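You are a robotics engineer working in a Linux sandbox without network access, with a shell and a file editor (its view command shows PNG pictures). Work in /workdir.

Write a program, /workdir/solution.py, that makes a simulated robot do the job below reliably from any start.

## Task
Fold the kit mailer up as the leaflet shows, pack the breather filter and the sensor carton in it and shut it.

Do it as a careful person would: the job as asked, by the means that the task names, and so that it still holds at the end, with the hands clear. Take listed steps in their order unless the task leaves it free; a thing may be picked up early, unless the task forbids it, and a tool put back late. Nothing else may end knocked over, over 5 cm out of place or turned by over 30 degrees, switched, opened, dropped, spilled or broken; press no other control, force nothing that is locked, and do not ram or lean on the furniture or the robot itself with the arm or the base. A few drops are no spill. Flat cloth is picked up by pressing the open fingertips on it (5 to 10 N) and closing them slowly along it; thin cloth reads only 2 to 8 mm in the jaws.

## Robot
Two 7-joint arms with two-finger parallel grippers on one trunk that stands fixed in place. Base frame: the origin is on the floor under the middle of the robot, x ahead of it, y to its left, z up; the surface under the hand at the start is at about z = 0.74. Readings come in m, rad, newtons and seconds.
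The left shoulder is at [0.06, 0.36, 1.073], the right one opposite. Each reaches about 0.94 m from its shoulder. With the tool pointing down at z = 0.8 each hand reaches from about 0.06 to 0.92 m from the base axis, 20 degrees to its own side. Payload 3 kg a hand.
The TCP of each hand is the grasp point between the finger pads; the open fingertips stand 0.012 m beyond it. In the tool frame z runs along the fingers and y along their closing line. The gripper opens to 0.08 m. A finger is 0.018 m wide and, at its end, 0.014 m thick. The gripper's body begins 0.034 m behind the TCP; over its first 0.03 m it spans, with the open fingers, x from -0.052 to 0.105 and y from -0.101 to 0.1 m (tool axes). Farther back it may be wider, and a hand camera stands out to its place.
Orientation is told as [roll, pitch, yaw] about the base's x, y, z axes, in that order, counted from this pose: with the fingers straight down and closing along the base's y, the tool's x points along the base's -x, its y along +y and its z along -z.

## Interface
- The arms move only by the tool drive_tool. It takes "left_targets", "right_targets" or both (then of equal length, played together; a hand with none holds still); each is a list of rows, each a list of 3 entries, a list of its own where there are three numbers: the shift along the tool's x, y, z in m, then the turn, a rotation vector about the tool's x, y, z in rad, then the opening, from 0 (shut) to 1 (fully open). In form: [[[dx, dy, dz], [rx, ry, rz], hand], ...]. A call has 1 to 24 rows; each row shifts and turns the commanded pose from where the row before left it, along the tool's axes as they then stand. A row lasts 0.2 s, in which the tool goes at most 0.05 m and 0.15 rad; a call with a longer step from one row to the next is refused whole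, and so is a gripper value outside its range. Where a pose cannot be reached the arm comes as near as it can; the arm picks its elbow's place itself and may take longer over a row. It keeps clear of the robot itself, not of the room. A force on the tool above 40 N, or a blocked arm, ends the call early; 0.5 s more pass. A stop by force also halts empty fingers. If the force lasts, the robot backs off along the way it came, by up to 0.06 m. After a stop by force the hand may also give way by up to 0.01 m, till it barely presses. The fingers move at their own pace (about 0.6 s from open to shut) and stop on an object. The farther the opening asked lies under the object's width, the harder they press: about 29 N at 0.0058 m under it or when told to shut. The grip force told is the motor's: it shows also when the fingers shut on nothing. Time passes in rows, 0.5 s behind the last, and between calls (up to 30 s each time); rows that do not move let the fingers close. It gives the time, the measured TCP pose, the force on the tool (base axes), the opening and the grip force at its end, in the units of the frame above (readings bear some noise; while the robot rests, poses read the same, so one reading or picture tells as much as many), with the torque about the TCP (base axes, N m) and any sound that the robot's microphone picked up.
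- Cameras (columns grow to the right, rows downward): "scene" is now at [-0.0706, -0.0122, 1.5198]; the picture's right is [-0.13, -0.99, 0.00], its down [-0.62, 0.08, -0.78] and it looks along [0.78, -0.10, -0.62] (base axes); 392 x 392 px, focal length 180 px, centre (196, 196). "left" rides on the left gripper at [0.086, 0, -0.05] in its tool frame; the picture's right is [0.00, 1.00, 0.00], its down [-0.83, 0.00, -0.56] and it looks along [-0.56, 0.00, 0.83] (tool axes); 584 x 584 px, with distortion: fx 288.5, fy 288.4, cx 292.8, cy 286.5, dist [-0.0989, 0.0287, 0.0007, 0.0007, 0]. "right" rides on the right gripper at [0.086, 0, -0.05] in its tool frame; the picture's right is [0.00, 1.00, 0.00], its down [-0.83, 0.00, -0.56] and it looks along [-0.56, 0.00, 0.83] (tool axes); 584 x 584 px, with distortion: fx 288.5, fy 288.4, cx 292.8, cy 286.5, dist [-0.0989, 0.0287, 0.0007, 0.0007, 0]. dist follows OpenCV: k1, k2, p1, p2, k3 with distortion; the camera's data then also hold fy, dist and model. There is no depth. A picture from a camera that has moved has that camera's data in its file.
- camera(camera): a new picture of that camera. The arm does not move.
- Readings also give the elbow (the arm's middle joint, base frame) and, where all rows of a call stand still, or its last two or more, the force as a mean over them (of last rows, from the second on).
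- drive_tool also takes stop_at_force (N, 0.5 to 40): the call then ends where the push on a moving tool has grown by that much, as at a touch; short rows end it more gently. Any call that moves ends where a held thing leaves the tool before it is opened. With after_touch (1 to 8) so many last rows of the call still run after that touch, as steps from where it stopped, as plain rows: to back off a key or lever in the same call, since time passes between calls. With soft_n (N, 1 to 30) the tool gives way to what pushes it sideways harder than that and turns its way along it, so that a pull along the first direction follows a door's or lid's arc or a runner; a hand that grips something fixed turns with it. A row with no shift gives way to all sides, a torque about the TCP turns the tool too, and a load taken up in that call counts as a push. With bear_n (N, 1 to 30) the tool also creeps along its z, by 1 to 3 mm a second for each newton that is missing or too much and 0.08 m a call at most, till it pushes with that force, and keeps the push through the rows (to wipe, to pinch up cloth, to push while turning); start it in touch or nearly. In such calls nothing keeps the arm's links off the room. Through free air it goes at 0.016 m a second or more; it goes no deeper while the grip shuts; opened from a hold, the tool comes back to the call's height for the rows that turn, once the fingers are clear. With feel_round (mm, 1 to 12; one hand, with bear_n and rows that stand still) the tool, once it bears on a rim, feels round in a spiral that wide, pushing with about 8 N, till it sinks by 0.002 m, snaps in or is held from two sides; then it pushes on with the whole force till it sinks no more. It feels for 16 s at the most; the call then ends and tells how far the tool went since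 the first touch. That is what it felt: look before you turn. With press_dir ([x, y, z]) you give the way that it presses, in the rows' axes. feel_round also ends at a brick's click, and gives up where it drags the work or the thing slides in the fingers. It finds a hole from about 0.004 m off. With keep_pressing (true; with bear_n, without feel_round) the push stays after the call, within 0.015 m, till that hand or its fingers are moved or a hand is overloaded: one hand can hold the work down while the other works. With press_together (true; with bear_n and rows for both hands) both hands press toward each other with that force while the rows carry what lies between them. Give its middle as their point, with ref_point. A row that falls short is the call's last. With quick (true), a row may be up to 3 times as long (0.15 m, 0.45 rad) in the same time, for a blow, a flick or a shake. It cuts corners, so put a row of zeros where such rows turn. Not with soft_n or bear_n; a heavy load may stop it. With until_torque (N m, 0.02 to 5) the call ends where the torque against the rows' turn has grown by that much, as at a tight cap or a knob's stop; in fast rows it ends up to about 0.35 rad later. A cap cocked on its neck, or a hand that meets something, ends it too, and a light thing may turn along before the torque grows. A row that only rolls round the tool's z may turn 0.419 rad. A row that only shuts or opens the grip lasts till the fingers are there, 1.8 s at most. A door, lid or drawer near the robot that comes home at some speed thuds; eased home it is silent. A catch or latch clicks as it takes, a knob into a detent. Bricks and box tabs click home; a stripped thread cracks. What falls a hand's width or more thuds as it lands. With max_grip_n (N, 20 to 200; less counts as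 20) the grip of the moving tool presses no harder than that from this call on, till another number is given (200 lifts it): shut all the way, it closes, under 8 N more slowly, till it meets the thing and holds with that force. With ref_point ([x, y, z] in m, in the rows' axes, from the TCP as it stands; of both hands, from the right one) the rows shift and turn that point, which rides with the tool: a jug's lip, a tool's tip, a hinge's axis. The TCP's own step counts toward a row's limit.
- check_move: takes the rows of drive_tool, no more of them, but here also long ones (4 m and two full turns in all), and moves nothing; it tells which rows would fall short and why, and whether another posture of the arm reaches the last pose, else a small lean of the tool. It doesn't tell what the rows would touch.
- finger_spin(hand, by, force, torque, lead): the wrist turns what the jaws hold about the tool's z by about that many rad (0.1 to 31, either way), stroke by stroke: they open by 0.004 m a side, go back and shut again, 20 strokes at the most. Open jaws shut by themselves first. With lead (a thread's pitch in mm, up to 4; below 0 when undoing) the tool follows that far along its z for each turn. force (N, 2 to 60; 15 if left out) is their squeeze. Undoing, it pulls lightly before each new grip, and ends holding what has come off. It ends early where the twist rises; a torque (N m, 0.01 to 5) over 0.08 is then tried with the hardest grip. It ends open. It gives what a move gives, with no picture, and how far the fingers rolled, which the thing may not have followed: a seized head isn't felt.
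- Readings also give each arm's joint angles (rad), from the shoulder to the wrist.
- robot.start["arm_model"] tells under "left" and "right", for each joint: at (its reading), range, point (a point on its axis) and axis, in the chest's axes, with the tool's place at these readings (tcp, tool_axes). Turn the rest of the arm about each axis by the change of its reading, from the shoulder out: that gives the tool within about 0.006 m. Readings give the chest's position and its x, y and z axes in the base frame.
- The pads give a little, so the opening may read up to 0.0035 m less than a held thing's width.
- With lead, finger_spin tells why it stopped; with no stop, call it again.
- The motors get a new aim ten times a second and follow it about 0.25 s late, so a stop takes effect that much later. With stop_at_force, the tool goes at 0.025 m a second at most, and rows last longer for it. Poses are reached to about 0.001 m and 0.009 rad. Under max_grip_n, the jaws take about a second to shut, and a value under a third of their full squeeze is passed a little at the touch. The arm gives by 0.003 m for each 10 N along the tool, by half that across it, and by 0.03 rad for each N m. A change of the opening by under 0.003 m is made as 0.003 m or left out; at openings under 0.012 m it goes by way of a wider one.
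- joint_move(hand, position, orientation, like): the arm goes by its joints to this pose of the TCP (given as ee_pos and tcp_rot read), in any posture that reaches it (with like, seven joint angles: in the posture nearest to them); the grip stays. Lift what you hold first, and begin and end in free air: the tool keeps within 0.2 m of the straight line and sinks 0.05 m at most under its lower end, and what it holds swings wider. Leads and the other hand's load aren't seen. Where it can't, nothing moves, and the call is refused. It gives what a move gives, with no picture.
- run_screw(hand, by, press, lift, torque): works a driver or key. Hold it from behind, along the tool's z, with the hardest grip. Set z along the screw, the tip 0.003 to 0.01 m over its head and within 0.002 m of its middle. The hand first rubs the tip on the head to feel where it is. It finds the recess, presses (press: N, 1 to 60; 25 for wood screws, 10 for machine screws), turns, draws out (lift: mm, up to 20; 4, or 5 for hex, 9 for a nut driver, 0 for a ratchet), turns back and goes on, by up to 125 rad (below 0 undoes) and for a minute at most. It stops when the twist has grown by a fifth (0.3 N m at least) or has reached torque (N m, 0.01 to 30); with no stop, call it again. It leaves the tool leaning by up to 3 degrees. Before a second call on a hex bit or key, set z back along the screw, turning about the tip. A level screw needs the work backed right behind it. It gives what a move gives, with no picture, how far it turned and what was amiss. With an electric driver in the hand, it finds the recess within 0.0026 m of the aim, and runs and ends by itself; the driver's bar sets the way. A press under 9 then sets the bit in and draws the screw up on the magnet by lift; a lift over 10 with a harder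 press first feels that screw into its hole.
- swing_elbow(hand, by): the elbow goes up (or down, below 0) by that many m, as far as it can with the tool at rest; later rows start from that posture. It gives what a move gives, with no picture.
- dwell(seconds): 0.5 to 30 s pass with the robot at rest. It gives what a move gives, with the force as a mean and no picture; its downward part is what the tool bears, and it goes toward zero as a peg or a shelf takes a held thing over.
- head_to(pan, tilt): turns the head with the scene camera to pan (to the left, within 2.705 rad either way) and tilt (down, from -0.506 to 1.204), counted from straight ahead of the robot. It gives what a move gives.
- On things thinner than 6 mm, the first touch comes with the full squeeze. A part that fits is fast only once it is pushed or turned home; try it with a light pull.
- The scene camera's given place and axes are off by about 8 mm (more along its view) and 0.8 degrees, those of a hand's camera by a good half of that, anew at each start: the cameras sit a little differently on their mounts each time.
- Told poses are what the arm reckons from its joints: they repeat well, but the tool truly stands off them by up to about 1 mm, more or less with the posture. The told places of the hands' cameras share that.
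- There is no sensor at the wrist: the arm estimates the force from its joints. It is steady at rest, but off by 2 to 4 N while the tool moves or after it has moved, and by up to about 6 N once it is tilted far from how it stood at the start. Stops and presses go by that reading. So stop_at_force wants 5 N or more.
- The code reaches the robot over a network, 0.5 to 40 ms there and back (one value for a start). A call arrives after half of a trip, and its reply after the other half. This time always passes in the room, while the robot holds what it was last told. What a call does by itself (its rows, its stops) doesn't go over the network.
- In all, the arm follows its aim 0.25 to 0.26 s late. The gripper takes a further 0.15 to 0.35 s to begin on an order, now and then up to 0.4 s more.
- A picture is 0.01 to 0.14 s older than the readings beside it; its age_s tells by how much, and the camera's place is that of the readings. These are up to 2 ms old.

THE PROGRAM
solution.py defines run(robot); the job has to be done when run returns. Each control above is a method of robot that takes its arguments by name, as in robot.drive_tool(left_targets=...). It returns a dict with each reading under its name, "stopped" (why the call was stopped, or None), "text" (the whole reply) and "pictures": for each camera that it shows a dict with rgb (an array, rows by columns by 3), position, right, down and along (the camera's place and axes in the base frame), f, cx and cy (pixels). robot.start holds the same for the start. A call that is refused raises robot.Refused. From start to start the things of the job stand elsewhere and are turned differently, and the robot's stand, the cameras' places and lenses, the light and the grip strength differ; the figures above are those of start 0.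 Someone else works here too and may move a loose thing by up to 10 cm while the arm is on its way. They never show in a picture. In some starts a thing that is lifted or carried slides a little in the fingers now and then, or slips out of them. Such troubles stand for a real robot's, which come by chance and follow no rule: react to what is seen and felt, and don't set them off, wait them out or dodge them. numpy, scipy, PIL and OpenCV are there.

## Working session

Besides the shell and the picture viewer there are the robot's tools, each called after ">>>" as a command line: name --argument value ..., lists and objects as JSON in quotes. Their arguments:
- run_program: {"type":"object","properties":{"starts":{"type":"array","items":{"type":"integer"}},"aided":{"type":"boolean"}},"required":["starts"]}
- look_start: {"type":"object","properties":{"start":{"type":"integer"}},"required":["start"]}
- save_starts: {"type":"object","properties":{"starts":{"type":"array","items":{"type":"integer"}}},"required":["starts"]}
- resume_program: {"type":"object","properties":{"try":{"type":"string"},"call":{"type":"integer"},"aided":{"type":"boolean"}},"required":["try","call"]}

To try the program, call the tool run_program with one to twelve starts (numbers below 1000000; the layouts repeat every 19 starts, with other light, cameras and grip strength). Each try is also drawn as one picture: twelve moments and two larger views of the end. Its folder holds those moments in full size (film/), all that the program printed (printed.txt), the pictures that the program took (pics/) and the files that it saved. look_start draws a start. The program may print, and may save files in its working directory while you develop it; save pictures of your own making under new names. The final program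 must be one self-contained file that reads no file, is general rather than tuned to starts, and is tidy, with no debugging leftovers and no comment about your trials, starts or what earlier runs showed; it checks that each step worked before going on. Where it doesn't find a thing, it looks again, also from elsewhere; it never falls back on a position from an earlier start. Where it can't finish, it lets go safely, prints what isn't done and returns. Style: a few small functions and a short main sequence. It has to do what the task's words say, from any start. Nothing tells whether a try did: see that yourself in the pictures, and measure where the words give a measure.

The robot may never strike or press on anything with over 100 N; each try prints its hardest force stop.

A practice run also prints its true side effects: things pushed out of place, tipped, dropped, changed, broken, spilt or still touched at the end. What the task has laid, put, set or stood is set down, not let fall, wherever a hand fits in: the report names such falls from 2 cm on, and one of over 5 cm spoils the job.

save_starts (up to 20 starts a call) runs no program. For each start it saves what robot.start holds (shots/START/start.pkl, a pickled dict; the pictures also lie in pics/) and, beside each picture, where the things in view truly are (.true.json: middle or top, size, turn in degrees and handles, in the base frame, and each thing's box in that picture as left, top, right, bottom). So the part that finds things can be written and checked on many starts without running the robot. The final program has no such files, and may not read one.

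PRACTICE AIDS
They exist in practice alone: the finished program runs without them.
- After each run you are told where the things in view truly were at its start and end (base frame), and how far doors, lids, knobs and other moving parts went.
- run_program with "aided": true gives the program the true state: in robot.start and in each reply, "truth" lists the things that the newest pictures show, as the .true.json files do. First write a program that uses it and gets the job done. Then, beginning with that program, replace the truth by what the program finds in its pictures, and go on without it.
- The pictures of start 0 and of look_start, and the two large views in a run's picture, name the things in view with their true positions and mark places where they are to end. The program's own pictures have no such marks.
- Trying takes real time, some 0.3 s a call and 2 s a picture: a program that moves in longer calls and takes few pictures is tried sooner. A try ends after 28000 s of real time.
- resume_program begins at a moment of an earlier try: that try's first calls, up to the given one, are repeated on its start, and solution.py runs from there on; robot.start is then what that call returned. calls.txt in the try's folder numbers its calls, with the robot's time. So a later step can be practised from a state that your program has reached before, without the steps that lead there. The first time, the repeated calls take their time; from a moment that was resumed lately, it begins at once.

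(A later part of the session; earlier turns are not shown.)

```bash
cd /workdir; cat src/c_eyes.py; cat src/d_job.py
```

```text
# ---------------------------------------------------------------- pictures

class View:
    """A picture, its camera, and its pixels sorted by colour."""

    def __init__(self, camera, picture):
        self.camera = camera
        self.position = V(*picture['position']) * 1e3
        self.axes = np.array([picture['right'], picture['down'], picture['along']]).T
        self.focal = V(picture['f'], picture.get('fy', picture['f']))
        self.centre = V(picture['cx'], picture['cy']) - 0.5
        self.distortion = picture.get('dist', np.zeros(5))
        red, green, blue = np.log(cv2.GaussianBlur(picture['rgb'].astype('f4'), (0, 0), 0.7) + 6).transpose(2, 0, 1)
        self.warmth = red - green
        self.blueness = blue - green - np.median((blue - green)[self.warmth <= np.percentile(self.warmth, 15)])
        self.card = (self.warmth - self.blueness > 0.15) & (self.warmth > -0.05)
        self.table = (self.warmth < -0.08) & (self.blueness < 0.16)
        self.blue = (self.blueness > 0.18) & (self.blueness - self.warmth > 0.4)

    def project(self, points, mount):
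        """Pixels of points in the base frame; mount says how the camera sits off its told place and axes."""
        local = ((points - self.position) @ self.axes - mount[:3]) @ Rotation.from_rotvec(np.radians(mount[3:])).as_matrix()
        x, y = np.moveaxis(np.clip(local[..., :2] / np.maximum(local[..., 2:], 1), -3, 3), -1, 0)
        k1, k2, p1, p2, _ = self.distortion
        r = x * x + y * y
        bulge = 1 + k1 * r + k2 * r * r
        return np.stack([x * bulge + 2 * p1 * x * y + p2 * (r + 2 * x * x),
                         y * bulge + 2 * p2 * x * y + p1 * (r + 2 * y * y)], -1) * self.focal + self.centre


def sample(image, pixels):
    pixels = pixels.astype('f4')
    return cv2.remap(image.astype('f4'), pixels[..., 0], pixels[..., 1], cv2.INTER_LINEAR)


def rim(outline):
    """Points along a panel's outline on both its faces, and the outline's direction at each."""
    points, ways = [], []
    for a, b in zip(np.array(outline, float), np.roll(outline, -1, 0)):
        length = np.linalg.norm(b - a)
        count = max(1, round(length / 7))
        points += [a + (b - a) * (k + 0.5) / count for k in range(count)]
        ways += [V(*(b - a) / length, 0)] * count
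    return np.array([[(x, y, z) for x, y in points] for z in (0, CARD)]), np.array(ways)


RIMS = {name: rim(panel[3]) for name, panel in PANELS.items()}
CORNERS = {name: np.array([(x, y, z) for x, y in panel[3] for z in (0, CARD)]) for name, panel in PANELS.items()}
PLACE = ('x', 'y', 'turn')
ITEMS = {'carton': (28, (45, 28)), 'filter': (40, (48, 40))}  # height; width as it stands, and fallen over


class Mailer(dict):
    """What is known of the mailer: its place, the angles of its creases, and how the cameras sit."""

    def place(self):
        return V(*(self[key] for key in PLACE))

    def mount(self, camera):
        return V(*(self.get((camera, k), 0) for k in range(6)))

    def pixels(self, view, panel, points):
        return view.project(to_base(self.place(), folded(panel, points, self)), self.mount(view.camera))

    def silhouette(self, view):
        mask = np.zeros(view.card.shape, np.uint8)
        for panel in PANELS:
            pixels = self.pixels(view, panel, np.vstack([CORNERS[panel], *RIMS[panel][0]]))
            cv2.fillConvexPoly(mask, cv2.convexHull((pixels * 16).round().astype('i4')), 1, shift=4)
        return mask

    def edges(self, view, reach):
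        """The outline's points that stand against the table, each with the pixel where the card ends."""
        mask, found = self.silhouette(view), []
        offsets = np.arange(-reach - 3, reach + 3.1, 0.5)
        for panel, (faces, ways) in RIMS.items():
            pixels = self.pixels(view, panel, faces)
            normals = (self.pixels(view, panel, faces[0] + ways) - pixels[0]) @ [[0, 1], [-1, 0]]
            normals /= np.linalg.norm(normals, axis=1, keepdims=True) + 1e-9
            normals *= np.sign(((pixels.mean(0) - pixels.mean((0, 1))) * normals).sum(1))[:, None]
            outer = (pixels * normals).sum(2).argmax(0), np.arange(len(ways))
            lines = pixels[outer][:, None] + offsets[:, None] * normals[:, None]
            drop = -np.diff(sample(view.warmth, lines))
            ends = (sample(view.card, lines)[:, :-11] > 0.5) & (sample(view.table, lines)[:, 11:] > 0.5)
            score = drop[:, 5:-5] * ends
            best = score.argmax(1) + 5
            free = (sample(mask, lines)[:, offsets >= 2] < 0.5).all(1)
            for k in np.flatnonzero(free & (score.max(1) > 0.015)):
                near = slice(best[k] - 3, best[k] + 4)
                offset = np.average(offsets[near] + 0.25, weights=np.maximum(drop[k, near], 0))
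                found.append((panel, faces[outer][k], normals[k], pixels[outer][k] + offset * normals[k]))
        groups = {panel: [edge[1:] for edge in found if edge[0] == panel] for panel in PANELS}
        return [(view, panel, *map(np.array, zip(*group))) for panel, group in groups.items() if group]

    def fit(self, views, spreads, reaches=(14, 7, 4, 3)):
        """Refine the figures named in spreads on the outline; returns how many of its points then agree."""
        keys, prior = list(spreads), V(*(self.get(key, 0) for key in spreads))

        def misfit(values):
            self.update(zip(keys, values))
            gaps = [((self.pixels(view, panel, points) - seen) * normals).sum(1) + self.get((view.camera, 'blur'), 0)
                    for view, panel, points, normals, seen in edges]
            return np.concatenate(gaps + [(values - prior) / V(*spreads.values())])

        values = prior
        for reach in reaches:
            edges = [edge for view in views for edge in self.edges(view, reach if view.camera != 'scene' else max(2, reach // 3))]
            values = least_squares(misfit, values + 1e-3, loss='cauchy', f_scale=reach / 5, x_scale=V(*spreads.values()), max_nfev=12).x
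            gaps = misfit(values)[:-len(keys)]
        return int((np.abs(gaps) < 1).sum())

    def overlap(self, views):
        """How much card, less table, the silhouette covers."""
        return sum(int(view.card[mask].sum()) - int(view.table[mask].sum())
                   for view in views for mask in [self.silhouette(view) > 0])

    def scan(self, views, key, span):
        """Change one figure, by up to span either way, if that plainly suits the pictures better."""
        now = self.get(key, 0)
        self[key] = now + max(np.linspace(-span, span, 13),
                              key=lambda by: Mailer({**self, key: now + by}).overlap(views) - 60 * abs(by / span) ** 0.5)

    def from_above(self, view, colour, height, grid):
        """A colour class of the picture, laid on the plane at that height; grid holds x and y in the base frame."""
        return sample(colour, view.project(np.dstack([*grid, np.full(grid[0].shape, TABLE + height)]), self.mount(view.camera)))


def find_blank(mailer, view):
    """Lay the flat blank's shape, turned all ways, over the card that the scene camera sees."""
    cell = 4
    grid = np.mgrid[-150:1250:cell, -750:750:cell]
    card = mailer.from_above(view, view.card, CARD, grid)
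    best = (-np.inf,)
    for turn in range(-120, 240, 3):
        shape = np.zeros((171, 171), np.uint8)
        for panel in PANELS:
            outline = (CORNERS[panel] @ rot('z', turn).T)[::2, 1::-1] / cell + 85
            cv2.fillPoly(shape, [(outline * 16).astype('i4')], 1, shift=4)
        margin = cv2.dilate(shape, np.ones((11, 11))) - shape
        _, score, _, (column, row) = cv2.minMaxLoc(cv2.matchTemplate(card, (shape - 1.0 * margin).astype('f4'), cv2.TM_CCORR))
        best = max(best, (score / shape.sum(), *grid[:, row + 85, column + 85], turn))
    mailer.update(zip(PLACE, best[1:]))
    return best[0] > 0.6


def near_edge(mailer, views):
    """The x of the table's near edge: where, coming from the robot, the green begins."""
    grid = np.mgrid[100:520:1, -400:400:10]
    green = sum(mailer.from_above(view, view.table, 0, grid).mean(1) for view in views)
    return 100 + 20 + np.correlate(green, np.repeat([-1, 1], 20)).argmax()


def find_items(mailer, view):
    """The blue things in a hand camera's picture, by name: x, y, the turn of the long side, and the width."""
    grid = np.mgrid[150:1050:1.5, -750:750:1.5]
    found = {}
    for name, (height, widths) in ITEMS.items():
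        blue = cv2.morphologyEx((mailer.from_above(view, view.blue, height, grid) > 0.5).astype('u1'), cv2.MORPH_OPEN, np.ones((2, 2)))
        blueness = mailer.from_above(view, view.blueness, height, grid)
        count, blobs = cv2.connectedComponents(cv2.dilate(blue, np.ones((27, 27))))
        for cells in sorted(((blobs == k) & (blue > 0) for k in range(1, count)), key=np.sum):
            (x, y), (a, b), turn = cv2.minAreaRect(grid[:, cells].T.astype('f4'))
            length, width, turn = (a, b, turn) if a > b else (b, a, turn + 90)
            if 22 < width < 75 and 40 < length < 115 and (np.percentile(blueness[cells], 90) > 0.45) == (name == 'filter'):
                upright_filter = name == 'filter' and cells.sum() * 1.5 ** 2 > 1400
                width = widths[0] if upright_filter else min(widths, key=lambda known: abs(known - width))
                found[name] = V(x, y, 0 if upright_filter else turn, width)
    return found


# ---------------------------------------------------------------- looking

BASE = V(0, 0, 0)


class Job:
    """The arms and all that has been seen."""

    def __init__(self, robot):
        self.arms = Arms(robot)
        self.mailer = Mailer()
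        self.items = {}
        self.edge = None

    def view(self, camera):
        return View(camera, self.arms.call('camera', camera=camera)['pictures'][camera])

    def views_from(self, **poses):
        """Bring these hands to rest at their poses and take their pictures."""
        self.arms.move(**{hand: [there, there] for hand, there in poses.items()})
        for hand in poses:
            self.arms.settle(hand)
        return [self.view(hand) for hand in poses]

    def look(self, *creases, hands=HANDS):
        """Measure the mailer's place and these creases from above; later poses count from that place."""
        mailer, arms = self.mailer, self.arms
        for x in (30, -40, 100):
            arms.place = V(*mailer.place()[:2], np.clip(mailer['turn'], -20, 20))
            views = self.views_from(**{h: pose((x, 190 * SIDE[h], 380), ACROSS[h], 80) for h in hands}) + [self.view('scene')]
            for span in (90, 30):
                for key in creases:
                    mailer.scan(views, key, span)
                for key in PLACE:
                    mailer.scan(views, key, span / 3 if key == 'turn' else span)
            if mailer.fit(views, {'x': 15, 'y': 15, 'turn': 5, **dict.fromkeys(creases, 8)}) > 60:
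                arms.place = mailer.place()
                return
        raise Failed('the mailer cannot be made out')

    def look_at_item(self, name):
        """Find an item from straight above, searching the table if it is not where it was; returns the hand."""
        arms = self.arms
        arms.place = BASE
        spots = [(x, y) for y in (250, -250, 450, -450) for x in (650, 400)]
        if name in self.items:
            spots = [self.items[name][:2]] + sorted(spots, key=lambda spot: np.linalg.norm(spot - self.items[name][:2]))
        for _ in range(10):
            if not spots:
                break
            x, y = spots.pop(0)
            hand = 'left' if y > 0 else 'right'
            point = within_reach(hand, V(x, y - 86 * SIDE[hand], 290))
            view, = self.views_from(**{hand: pose(point, ACROSS[hand], 80)})
            seen = find_items(self.mailer, view).get(name)
            if seen is not None:
                self.items[name] = seen
                if np.linalg.norm(seen[:2] - (x, y)) < 35:
                    return hand
                spots.insert(0, seen[:2])
            if spots and spots[0][1] * y < 0:
                arms.home(hand)
        raise Failed(f'the {name} cannot be found')


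def from_shoulder(hand, point):
    return V(point[0] - 60, point[1] - 360 * SIDE[hand], 0)


def within_reach(hand, point):
    way = from_shoulder(hand, point)
    return point - way * max(0, 1 - 700 / np.linalg.norm(way))


def survey(job):
    """Find the blank, the table's edge and the items, and true up the cameras on the blank's outline."""
    arms, mailer = job.arms, job.mailer
    for hand in HANDS:
        arms.home(hand)
    for pan, tilt in ((0, 0.85), (0.25, 0.7), (-0.25, 0.7), (0, 1.0)):
        arms.call('head_to', pan=pan, tilt=tilt)
        arms.move(**{h: pose((520, 400 * SIDE[h], 230), ACROSS[h], 80) for h in HANDS})
        scene = job.view('scene')
        if not find_blank(mailer, scene):
            continue
        x, y, _ = to_base(mailer.place(), (60, 0, 0))
        views = job.views_from(**{h: pose((x - 80, y + 160 * SIDE[h], 350), DOWN) for h in HANDS})
        views += job.views_from(**{h: pose((x + 20, y + 230 * SIDE[h], 350), ACROSS[h]) for h in HANDS})
        spreads = {'x': 20, 'y': 20, 'turn': 5}
        mailer.fit(views + [scene], spreads, (24, 12))
        for camera in HANDS + ('scene',):
            spreads.update({(camera, k): 6 if k < 3 else 0.6 for k in range(6)})
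            spreads[camera, 'blur'] = 1
        mailer.fit(views + [scene], spreads)
        if all(Mailer(mailer).fit([view], {'x': 0.1}, (3,)) > 60 for view in views + [scene]):
            job.edge = near_edge(mailer, views[2:])
            for view in views:
                job.items.update(find_items(mailer, view))
            return
        mailer.clear()
    raise Failed('the blank cannot be made out')


# ---------------------------------------------------------------- carrying the items

GRIP_HEIGHT = 17.5


def pick_up(job, name, hand):
    """Grip an item lightly by its sides; returns the hand's lean, or None if it did not get it."""
    arms, s = job.arms, SIDE[hand]
    x, y, turn, width = job.items[name]
    level = rot('z', s * ((s * turn + 130) % 180 - 130))
    way = from_shoulder(hand, (x, y))
    lean = rot('y', -np.clip((np.linalg.norm(way) - 720) / 5, 0, 18) * np.sign(way @ level[:, 0]))
    axes = level @ lean @ DOWN
    view, = job.views_from(**{hand: pose((x, y, 85), axes, 80)})
    seen = find_items(job.mailer, view).get(name)
    if seen is None or np.linalg.norm(seen[:2] - (x, y)) > 25:
        return None
    if arms.attempt(hand, pose((x, y, GRIP_HEIGHT), axes), 10, stop_at_force=10):
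        arms.grip(hand, width - 3, max_grip_n=20)
        if arms.reading[hand + '_gripper_force'] > 3 and abs(arms.width(hand) - width) < 5:
            return lean @ DOWN
    return None


def carry(job, name, route):
    """Take an item along route(hand, axes), whose last pose sets it down; tells whether it got there."""
    arms = job.arms
    hand = job.look_at_item(name)
    axes = pick_up(job, name, hand)
    arrived = False
    if axes is not None:
        *way, down = route(hand, axes)
        arrived = arms.attempt(hand, way + [shifted(down, 9 * UP)], 25) and arms.attempt(hand, down, 1.5)
    arms.grip(hand, job.items[name][3] + 14 if arrived else 80, max_grip_n=200)
    arms.settle(hand)
    arms.nudge(hand, UP * (140 - arms.pose(hand)[0][2]), 30)
    return arrived


def clear_table(job):
    """Stand the items aside, out of the way of the blank and the hands."""
    for name in ITEMS:
        for _ in range(5):
            def route(hand, axes):
                spot = V(590, 410 * SIDE[hand])
                if any(np.linalg.norm(seen[:2] - spot) < 130 for other, seen in job.items.items() if other != name):
                    spot = V(460, 470 * SIDE[hand])
                job.items[name][:2] = spot
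                return [shifted(job.arms.pose(hand), 14 * UP), pose((*spot, GRIP_HEIGHT + 14), axes), pose((*spot, GRIP_HEIGHT), axes)]

            if carry(job, name, route):
                break
        else:
            raise Failed(f'the {name} cannot be moved')


# ---------------------------------------------------------------- raising the front and back walls

def press_on(arms, hand, point, axes, force, sideways=0):
    """Bring the open fingertips down on flat card till they bear on it with that force."""
    on_card = CARD - min((axes @ V(x, y, 0))[2] for x in (-9, 9) for y in (-54, 54))
    arms.move(**{hand: [pose((*point, 90), axes, 80), pose((*point, on_card + 18), axes)]})
    arms.move(5, **{hand: pose((*point, on_card + 4), axes)})
    free = arms.force(hand)
    arms.move(1.2, **{hand: pose((*point, on_card - 0.3 * force), axes)})
    for _ in range(2):
        arms.nudge(hand, np.clip((arms.force(hand) - free - V(sideways, 0, force)) * 0.34, -4, 4), 3)


def slide_blank(job):
    """Slide the blank square to the robot, its front wall over the table's edge."""
    arms, mailer = job.arms, job.mailer
    goal = V(np.clip(430, job.edge + 76, job.edge + 105), 70, 0)
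    for _ in range(6):
        job.look()
        start = mailer.place()
        if (np.abs(goal - start) < (5, 12, 1.5)).all():
            return
        axes = rot('z', -start[2] / 2) @ ACROSS['left']
        arms.move(right=pose((520, -400, 230), ACROSS['right'])) if False else None
        press_on(arms, 'left', (0, 0), axes, 12)
        point, axes, _ = arms.pose('left')
        places = np.linspace(start, goal, 12)[1:]
        arms.place = BASE
        arms.move(8, 3, left=[(to_base(place, point) - TABLE * UP, rot('z', place[2]) @ axes, None) for place in places])
        arms.nudge('left', 60 * UP)
        mailer.update(zip(PLACE, goal))
    raise Failed('the blank does not slide')
```

```bash
cd /workdir; cat dev/steps.py
```

```text
SIDE = {'left': 1, 'right': -1}
OUT = {'left': L0, 'right': R0}
OTHER = {'left': 'right', 'right': 'left'}

def hold(b, h, x, y, R, g, force=18, zc=3.0, side=(0, 0)):
    """press with the lowest corner of the fingers"""
    low = min((R @ V(sx * 9, sy * (g / 2 + 14), 0))[2] for sx in (-1, 1) for sy in (-1, 1))
    b.path(**{h: [P((x, y, 70), R, g), P((x, y, zc + 18 - low), R)]})
    b.path(step=5, **{h: P((x, y, zc + 4 - low), R)})
    f0 = b.force(h)
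    b.path(step=1.2, **{h: P((x, y, zc - low - 0.3 * force), R)})
    for _ in range(2):
        e = b.force(h) - f0 - V(*side, force)
        b.path(step=3, **{h: b.shift(h, np.clip(e * V(.35, .35, .33), -4, 4))})
    b.show('hold', [h])

def lift_off(b, h, dz=60):
    b.path(step=15, **{h: b.shift(h, (0, 0, dz))})

def arc(hinge, out, r, a):
    return V(*hinge, 1.5) + V(*out, 0) * r * cosd(a) + UP * r * sind(a)

def face(R, way, g=0):
    """the fingertips' edge that leads when the hand moves that way"""
    w = R.T @ way
    return V(9 * np.sign(w[0]), 0, 12) if abs(w[0]) > abs(w[1]) else V(0, (14 + g / 2) * np.sign(w[1]), 12)

def edge_lift(b, h, R, hinge, out, r, top, push):
    o3 = V(*out, 0); tip = face(R, -o3)
    at = lambda a, d, z: P(arc(hinge, out, r, a) + o3 * d + UP * (z - 1.5), R, 0, tip)
    b.path(**{h: [at(0, 7, 60), at(0, 7, 15), at(0, 7, 4)]})
    f0 = b.force(h)
    b.path(step=0.7, **{h: at(0, 7, -2)})
    z = -1.5
    d = -push
    b.path(step=2, **{h: [at(0, 7, z), at(0, d, z)]}); b.show('in', [h])
    b.path(step=1.5, **{h: at(0, d, z + 6)}); b.show(f'z{z:.1f}', [h])
    a0 = np.degrees(6 / r)
    A = np.linspace(a0, top, 16)
    b.path(step=r / 15, **{h: [at(a, d, z) for a in A[:6]]}); b.show('up', [h])
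    b.path(step=r / 15, **{h: [at(a, d, z) for a in A[6:]]}); b.show('up', [h])
    b.path(**{h: b.shift(h, o3 * (0.3 * r + 25) + UP * 10)}); b.show('free', [h])

def catch(b, h, R, hinge, out, r, a0=10, depth=20):
    """raise a flap that rests above a0 with the outer pad, and pinch it"""
    o3 = V(*out, 0); s = np.sign(R[:, 1] @ o3)
    pad = lambda p, g: P(p, R, g, (0, s * g / 2, 12))
    start = arc(hinge, out, r + 8, 0)
    b.path(**{h: [pad(start + UP * 70, 50), pad(start + UP * 8, 50)]})
    b.path(step=3, **{h: pad(start + UP * 2, 50)})
    pts = []
    for a in np.arange(a0, 90.1, 5):
        k = max(0, a - 55) / 35
        p = arc(hinge, out, r - 0.5, a) + o3 * 1.5 * sind(a) - UP * (9 + k * (depth - 9))
        pts.append(pad(p, 50 - 40 * k))
    for i in range(0, len(pts), 6):
        b.path(step=8, **{h: pts[i:i + 6]}); b.show('up', [h])
    b.path(step=3, **{h: P(arc(hinge, out, r - depth, 90), R, 0)})
    b.grip(h, 0); b.show('pinched'); log(b.last[h + '_gripper_width'], b.last[h + '_gripper_force'])
    if b.last[h + '_gripper_width'] < 0.001: raise Stop

def overfold_front(b, h, y):
    R = OUT[h]; s = np.sign(R[0, 1])
    b.grip(h, 30)
    pad = lambda a, g=30: P(arc((-66.4, y), (-1, 0), 48, a) + 1.5 * V(-sind(a), 0, -cosd(a)), R, g, (0, -s * g / 2, 12))
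    b.path(step=6, **{h: [pad(a) for a in range(90, 151, 5)]}); b.show('over')
    b.wait(1)
    b.path(step=6, **{h: [pad(a) for a in (153, 156)]}); b.show('over')
    b.wait(4); b.show('over')
    b.path(step=10, **{h: [pad(a) for a in range(150, 70, -10)]}); lift_off(b, h, 80); b.show('free')

def prise(b, h, R, hinge, out, rn, top, push):
    o3 = V(*out, 0); tip = face(R, -o3)
    at = lambda a, d, z: P(arc(hinge, out, rn(a), a) + o3 * d + UP * (z - 1.5), R, 0, tip)
    b.path(**{h: [at(0, 7, 80), at(0, 7, 15), at(0, 7, 3)]}); b.show('near')
    b.path(step=0.3, **{h: at(0, 7, -1.5)}); b.show('table')
    b.path(step=1, **{h: [at(0, 7, -0.3), at(0, -push, -0.3)]}); b.show('in')
    b.path(step=1.5, **{h: at(0, -push, 4.5)})
    A = np.linspace(0, top, 11)[1:]
    for i in (0, 5):
        b.path(step=rn(0) / 15, **{h: [at(a, -push, -1.5) for a in A[i:i + 5]]}); b.show('up')
    b.wait(1)
    b.path(**{h: at(top, 30 + rn(0) * (1 - cosd(top)), 0)}); b.show('free')

def raise_back(b, h, y, top=163):
    hinge = (66.4, y); tip = V(9, 0, 12)
    rn = lambda a: np.interp(a, [0, 16, 37, 50, 63, 77, 90], [249.1, 248.5, 247, 245, 242.5, 240, 238])
    prise(b, h, Ry(-4) @ OUT[h], hinge, (1, 0), rn, 35, 7)
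    R = lambda a: Ry(np.interp(a, [25, 60, 90, 122], [-4, 0, 0, 30])) @ DOWN
    edge = lambda a: above(P(arc(hinge, (1, 0), rn(a) + 2, a) - UP * np.interp(a, [8, 12, 30, 45, 90], [24, 24, 18, 12, 10]), R(a), 0, tip), 2)
    on = lambda a, r: P(arc(hinge, (1, 0), r, a) + 1.5 * V(sind(a), 0, -cosd(a)), R(a), 0, tip)
    p, R0_, _ = edge(5)
    b.path(**{h: [(p + V(12, 0, 100), R0_, 0), (p + V(12, 0, 5), R0_, 0)]}); b.path(step=4, **{h: [(p + V(12, 0, 0), R0_, 0), (p - V(4, 0, 0), R0_, 0)]})
    b.warn = False
    for a0 in (10, 35, 60):
        b.path(step=20, **{h: [edge(a) for a in range(a0, a0 + 26, 5)]}); b.show('up')
    b.path(step=25, **{h: [on(a, 236) for a in range(95, 121, 5)]}); b.show('120')
    b.path(step=20, **{h: [on(122, 180), on(124, 120), on(126, 70)]}); b.show('slid')
    b.path(step=5, **{h: [on(a, 56) for a in range(130, 151, 5)]}); b.show('over')
    for a in np.linspace(154, top, 3):
        b.path(step=2, **{h: on(a, 56)}); b.wait(1); b.show('over')
    b.wait(2); b.show('over')
    b.path(step=10, **{h: [on(a, 58) for a in (145, 135, 125)]})
    b.path(step=30, **{h: [on(122, 120), on(120, 235)] + [on(a, 235) for a in range(110, 74, -10)] + [on(72, 300)]}); b.show('free')
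    b.warn = True

def fold_ear(b, h, back, top=166):
    s = SIDE[h]; k = 1 if back else -1
    def at(e, dz=0):
        d, n = V(-k * sind(e), s * cosd(e), 0), V(k * cosd(e), s * sind(e), 0)
        R = Rx(-s * 15) @ DOWN
        if back:
            turn, tx, ty = (np.interp(e, [25, 45, 65, 90, 130], v) for v in ([0, 45, 90, 90, 90], [30, 30, 20, 15, 8], [0, 12, 22, 22, 15]))
            R = Rx(-s * tx) @ Ry(-ty) @ Rz(s * turn) @ OUT[h]
        reach = 1.5 + 9 * abs(R[:, 0] @ n) + 14 * abs(R[:, 1] @ n)
        rho = np.interp(e, [30, 90], [48, 42])
        lean = np.interp(e, [100, 160], [0, 8]) if back else 0
        return P(V(k * 66.4 + lean, s * 105, np.interp(e, [-10, 40, 90, 130], [22, 30, 36, 38]) + dz) + rho * d + reach * n, R, 0)
    e0 = -38
    p, R, _ = at(e0)
    b.path(**{h: [(p + V(0, s * 50, 75), R, 0), (p, R, 0)]})
    b.warn = False
    b.path(step=10, **{h: [at(e) for e in np.arange(e0, 27, 8)]}); b.show('ear26')
    b.path(step=10, **{h: [at(e) for e in np.arange(34, 91, 8)]}); b.show('ear90')
    b.path(step=8, **{h: [at(e) for e in np.linspace(95, top, 10)]}); b.show('ear'); b.wait(1.5)
    b.path(step=15, **{h: [at(e) for e in np.linspace(top, 70, 6)] + [at(70, 50)]}); b.show('ear free')
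    b.warn = True

def pinch_front(b, h, y, press=6, to=None):
    R = Rx(-SIDE[h] * 15) @ OUT[h]
    b.path(**{h: [P((-76, SIDE[h] * 190, 130), R, 60), P((-76, y, 100), R, 60), P((-76, y, 43), R, 60)]})
    b.path(step=3, **{h: P((-66.4, y, 43), R, 20)}); b.grip(h, 0); b.show('pinched', [h]); log(b.last[h + '_gripper_width'])
    if to:
        grip = b.cmd(h); b.path(step=2, **{h: b.shift(h, (0, 0, 2))}); b.frame(*to)
        b.path(step=12, turn=0.05, **{h: (grip[0] + V(0, 0, 2), grip[1], 0)}); b.show('carried'); press += 2
    b.path(step=1, **{h: b.shift(h, (0, 0, -press))}); b.show('down', [h])

def let_go(b, h, press=6):
    b.path(step=2, **{h: b.shift(h, (0, 0, press))}); b.grip(h, 30); lift_off(b, h, 50)
    b.path(**{h: b.shift(h, (-20, SIDE[h] * 150, 40))})

def right_back(b, h):
    s = SIDE[h]; R = OUT[h]; at = lambda x, z=160: P((x, s * 138, z), R, 0)
    b.path(**{h: [P((40, s * 240, 200), R, 0), at(175, 215), at(175)]})
    b.warn = False
    b.path(step=10, **{h: at(50)}); b.show('pushed')
    b.path(**{h: [at(110), at(110, 215), P((0, s * 240, 200), R, 0)]}); b.show('free')
    b.warn = True

def roll_side(b, h, x=-35, r=132.8, start=0):
    c0 = b.clicks; s = SIDE[h]; n = h[0]; out = (0, s); o3 = V(0, s, 0); hinge = (x, s * 108.2)
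    rn = lambda a: r - np.interp(a, [0, 22, 47, 75, 100], [0, 1.2, 3, 5, 6.5])
    lead = lambda p, R, g=0: P(p, R, g, face(R, -o3, g))
    at = lambda a, d, z, R=DOWN: lead(arc(hinge, out, rn(a), a) + o3 * d + UP * (z - 1.5), R)
    if start == 0: prise(b, h, DOWN, hinge, out, rn, 50, 6)
    RL = Rx(-s * 18) @ DOWN
    b.path(**{h: [at(25, 40, 0, RL), above(at(8, 20, -12, RL), 4)]}); b.show('free')
    b.warn = False
    for A in (range(8, 41, 4), range(45, 81, 5)):
        b.path(step=10, **{h: [above(at(a, -7, -np.interp(a, [8, 60, 80], [12, 14, 15]), RL), 3) for a in A]}); b.show('up')
    def on(a, t, i, u, lean, g, pad=False):
        p = placed(n + 'iw', (x, s * (178.2 + u), 0), {n + 'ow': a, n + 'wt': t, n + 'iw': i})
        R = Rx(-s * lean) @ DOWN
        return P(p, R, g, (0, -s * (g / 2 + (0 if pad else 14)), 12))
    b.path(step=8, **{h: [on(78, 17, 15, 45, 10, 0), on(86, 19, 17, 44, 0, 0)]}); b.show('vertical')
    b.path(step=5, **{h: on(86, 19, 17, 44, 0, 56)}); b.show('open')
    b.path(step=8, **{h: [on(91, t, t, 44, 0, 56) for t in (24, 30, 35, 40, 44.5)]}); b.show('level')
    pad = lambda y, z, g: P((x, s * y, z), DOWN, g, (0, -s * g / 2, 12))
    b.path(step=6, **{h: [pad(68, 55, 56), pad(66, 30, 56)]}); b.show('down')
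    b.path(step=1.5, **{h: [pad(111 - g, 26, g) for g in (48, 40, 32, 24, 16)]}); b.show('g16')
    b.path(step=3, **{h: P((x, s * 104.7, 26), DOWN, 0)}); b.wait(0.5); b.show('g0'); log(b.last[h + '_gripper_width'], b.last[h + '_gripper_force'])
    tw = lambda t: P((x, s * 104.7, 29), Ry(t) @ DOWN, 0, (0, 0, 3))
    b.path(step=2, **{h: tw(0)})
    for _ in range(3):
        if b.clicks - c0 >= 2: break
        b.path(turn=0.035, **{h: [tw(4), tw(-4), tw(0)]}); b.show('twisted')
    b.grip(h, 26); b.path(step=1, **{h: P((x, s * 104.7, 14), DOWN, 26)}); b.show('pressed')
    b.path(step=3, **{h: P((x, s * 104.7, 24), DOWN, 40)}); lift_off(b, h, 70); b.show('free')
    b.warn = True

def set_back(b, h, a=78, lean=24):
    s = SIDE[h]
    at = lambda a, t, g, dz=0: P((66.4 + 30 * cosd(a) - 45 * sind(a), s * 105, 1.5 + 30 * sind(a) + 45 * cosd(a) + dz), Ry(t) @ DOWN, g)
    b.warn = False
    b.path(**{h: [P((-10, s * 150, 110), DOWN, 44), P((0, s * 105, 80), DOWN, 44), at(a, -6, 44, 10), at(a, -6, 44)]})
    b.grip(h, 0); b.show('ear pinched'); log(b.last[h + '_gripper_width'])
    b.path(step=4, **{h: [at((a + 90) / 2, 0, 0), at(90, 0, 0, -3)]}); b.show('pulled')
    for t in (lean / 2, lean):
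        b.path(turn=0.05, **{h: at(90, t, 0, -3)}); b.show('leaned')
    b.wait(1)
    b.path(turn=0.05, **{h: at(90, 0, 0, -3)}); b.show('upright'); b.grip(h, 30); lift_off(b, h, 70); b.show('free')
    b.warn = True

def home(b, h, R=DOWN, sw=50):
    p = V(520, SIDE[h] * 400, TABLE + 230)
    b.path(**{h: (b.B.T @ (p - b.o), b.B.T @ R, None)})
    q, e = ik(h, p, R, sw)
    r = b.call('joint_move', hand=h, position=(p / 1e3).tolist(), orientation=Rot.from_matrix(R @ DOWN.T).as_euler('xyz').tolist(), like=q.tolist())
    b.show('home', [h])

def lid_back(b, h, y=0):
    at = lambda x, z=232: P((x, y, z), DOWN, 0)
    b.warn = False
    b.path(**{h: [at(100, 290), at(-50, 290), at(-50)]})
    b.path(step=10, **{h: at(80)}); b.show('lid pushed')
    b.path(**{h: [at(30), at(30, 290)]}); b.show('free')
    b.warn = True

def pack(b, h, c, yaw, width, z, y):
    s = SIDE[h]; R = Rz((yaw + 90) % 180 - 90) @ DOWN
    b.path(**{h: [P((c[0], s * 300, 120), R, 80), P((*c, 70), R, 80)]})
    b.path(step=10, **{h: P((*c, z), R, 80)})
    b.grip(h, width - 3, max_grip_n=20); b.show('grasped'); log(b.last[h + '_gripper_width'], b.last[h + '_gripper_force'])
    b.path(step=25, **{h: [P((*c, 60), R), P((c[0], s * 290, 80), R), P((-10, s * 290, 110), DOWN), P((-10, y, 110), DOWN), P((0, y, 90), DOWN), P((0, y, z + 12), DOWN)]})
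    b.path(step=1.5, **{h: P((0, y, z + 3.5), DOWN)}); b.show('set')
    b.grip(h, width + 12, max_grip_n=200); b.path(**{h: [P((0, y, 110), DOWN), P((-40, s * 300, 150), DOWN)]}); b.show('free')

def pinch_flap(b, h, lid=-2, press=8):
    s = SIDE[h]; R = Rx(-s * 18) @ OUT[h]
    c = placed('tf', (259 + 22, s * 60), {'bw': 89, 'lid': lid}); c0 = placed('tf', (259 + 22, s * 60), {'bw': 89, 'lid': 0})
    b.path(**{h: [P((c[0] - 30, s * 230, 280), R, 70), P(c + V(0, s * 25, 70), R, 70), P(c, R, 70)]})
    b.grip(h, 0); b.show('flap pinched'); log(b.last[h + '_gripper_width'])
    b.path(step=3, **{h: [P(c0, R), P(c0 - UP * press, R)]}); b.show('down')

def fold_wing(b, h, top=170):
    s = SIDE[h]
    def at(e, dz=0):
        d, n = V(-sind(e), s * cosd(e), 0), V(cosd(e), s * sind(e), 0)
        turn, tx, ty = (np.interp(e, [25, 45, 65, 90, 130], v) for v in ([0, 30, 70, 90, 90], [20, 20, 20, 15, 10], [0, 5, 15, 20, 15]))
        R = Rx(-s * tx) @ Ry(-ty) @ Rz(s * turn) @ OUT[h]
        reach = 1.5 + 9 * abs(R[:, 0] @ n) + 14 * abs(R[:, 1] @ n)
        return P(V(68.5, s * 97, 150 + dz) + 40 * d + reach * n, R, 0)
    p, R, _ = at(-25)
    b.path(**{h: [(p + V(-40, s * 110, 30), R, 0), (p + V(0, s * 60, 20), R, 0), (p, R, 0)]})
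    b.warn = False
    b.path(step=10, **{h: [at(e) for e in np.arange(-25, 27, 8)]}); b.show('wing26')
    b.path(step=10, **{h: [at(e) for e in np.arange(34, 91, 8)]}); b.show('wing90')
    b.path(step=8, **{h: [at(e) for e in np.linspace(95, top, 10)]}); b.show('wing')
    for e in (176, 182):
        b.path(step=2, **{h: at(e)}); b.show('wing')
    b.wait(2)
    b.path(step=15, **{h: [at(e) for e in np.linspace(top, 70, 6)]}); b.path(**{h: b.shift(h, (-20, s * 80, 40))}); b.show('wing free')
    b.warn = True

def crease_flap(b, h, top=105, back=-40):
    s = SIDE[h]; R = Rx(-s * 18) @ OUT[h]
    at = lambda l, a, g=0: P(placed('tf', (281, s * 60), {'bw': 90, 'lid': l, 'tf': a}), Ry(-l - a) @ R, g)
    b.warn = False
    for F in (np.linspace(0, .5, 6), np.linspace(.6, 1, 5)):
        b.path(step=15, turn=0.08, **{h: [at(back * min(1, 1.5 * f), top * f) for f in F]}); b.show('flap')
    b.wait(1)
    b.path(step=15, turn=0.1, **{h: [at(back * (1 - f), top + f * (50 - top)) for f in np.linspace(.2, 1, 5)]}); b.show('flap back')
    b.grip(h, 30); p, R, g = b.cmd(h)
    b.path(**{h: [(p - R[:, 2] * 50, R, g), P((-40, s * 230, 260), Rx(-s * 35) @ OUT[h], 0)]}); b.show('free')
    b.warn = True

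def wings_in(b, end=52):
    def at(h, l, e, off=0, dz=0):
        s = SIDE[h]; R = Rx(-s * 35) @ OUT[h]
        p = placed(h[0] + 'lw', (222, s * 135, 0), {'bw': 90, 'lid': l, h[0] + 'lw': e})
        return P(p + V(0, s * off, dz), R, 0, face(R, V(0, -s, 0)))
    both = lambda L: {h: [at(h, *a) for a in L] for h in SIDE}
    b.path(**both([(0, 70, 90, 50), (0, 70, 35)])); b.warn = False
    b.path(step=5, **both([(0, 70, 5), (0, 100)])); b.show('wings held')
    for L in ((4, 8, 12, 16), (20, 25, 30, 35), np.linspace(40, end, 4)):
        b.path(step=7, **both([(l, 100, 0, -2) for l in L])); b.show('lid')
    b.path(**both([(end, 90, 25), (end, 90, 80, 60)])); b.show('free')
    b.warn = True

def straddle(h, y, l, a, r, q, gap=0):
    """one fingertip on the flap, r from its crease, the other on the lid, q from it"""
    A = {'bw': 90, 'lid': l, 'tf': a}
    F, Q = placed('tf', (259 + r, y, 0), A), placed('lid', (259 - q, y, -gap), A)
    g = np.linalg.norm(Q - F)
    return P((F + Q) / 2, Ry(np.degrees(np.arctan2(F[2] - Q[2], Q[0] - F[0]))) @ OUT[h], g)

def close_lid(b, h, y, l0=-8, a0=54, fold=128):
    s = SIDE[h]; k = np.sign(OUT[h][0, 1])
    def tip(a, dz=0):
        p = placed('tf', (315.5, y, 0), {'bw': 90, 'lid': l0, 'tf': a})
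        return P(p + UP * dz, Ry(-l0) @ OUT[h], 54, (0, -k * (27 + 10), 12))
    b.path(**{h: [P((0, s * 200, 300), OUT[h], 54), tip(a0, 50), tip(a0, 8)]})
    b.warn = False
    b.path(step=4, **{h: [tip(a) for a in np.linspace(a0, 90, 5)]}); b.show('flap 90')
    b.path(step=4, turn=0.08, **{h: [straddle(h, y, l0, *v) for v in ((100, 46, 12, 3), (110, 45, 22, 1.5), (120, 43, 33), (fold, 42, 42))]}); b.show('flap folded')
    for L in np.split(np.linspace(l0, 68, 17)[1:], 4):
        b.path(step=8, turn=0.06, **{h: [straddle(h, y, l, fold, 42, 42) for l in L]}); b.show(f'lid {L[-1]:.0f}')
    b.snap('scene')
    b.path(step=4, turn=0.06, **{h: [straddle(h, y, *v) for v in ((69, 120, 36, 45), (71, 112, 29, 49), (73, 104, 21, 54), (74, 92, 12, 58))]}); b.show('let in')
    on = lambda l, t, g, dz=0: P(placed('lid', (259 - 58, y, 0), {'bw': 90, 'lid': l}) + UP * dz, Ry(t) @ OUT[h], g, (0, k * g / 2, 12))
    b.path(step=4, turn=0.06, **{h: [on(74, 10, 72), on(74, 18, 72)]}); b.show('turned')
    b.path(step=3, turn=0.06, **{h: [on(78, 14, 60), on(84, 8, 52), on(90, 0, 48)]}); b.show('shut')
    for dz in (-2, -4, -6):
        b.path(step=1, **{h: on(90, 0, 48, dz)}); b.show('pressed')
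    b.path(step=3, **{h: on(90, 0, 48, 15)}); b.show('eased')
    lift_off(b, h, 100); b.show('free')
    b.warn = True
```

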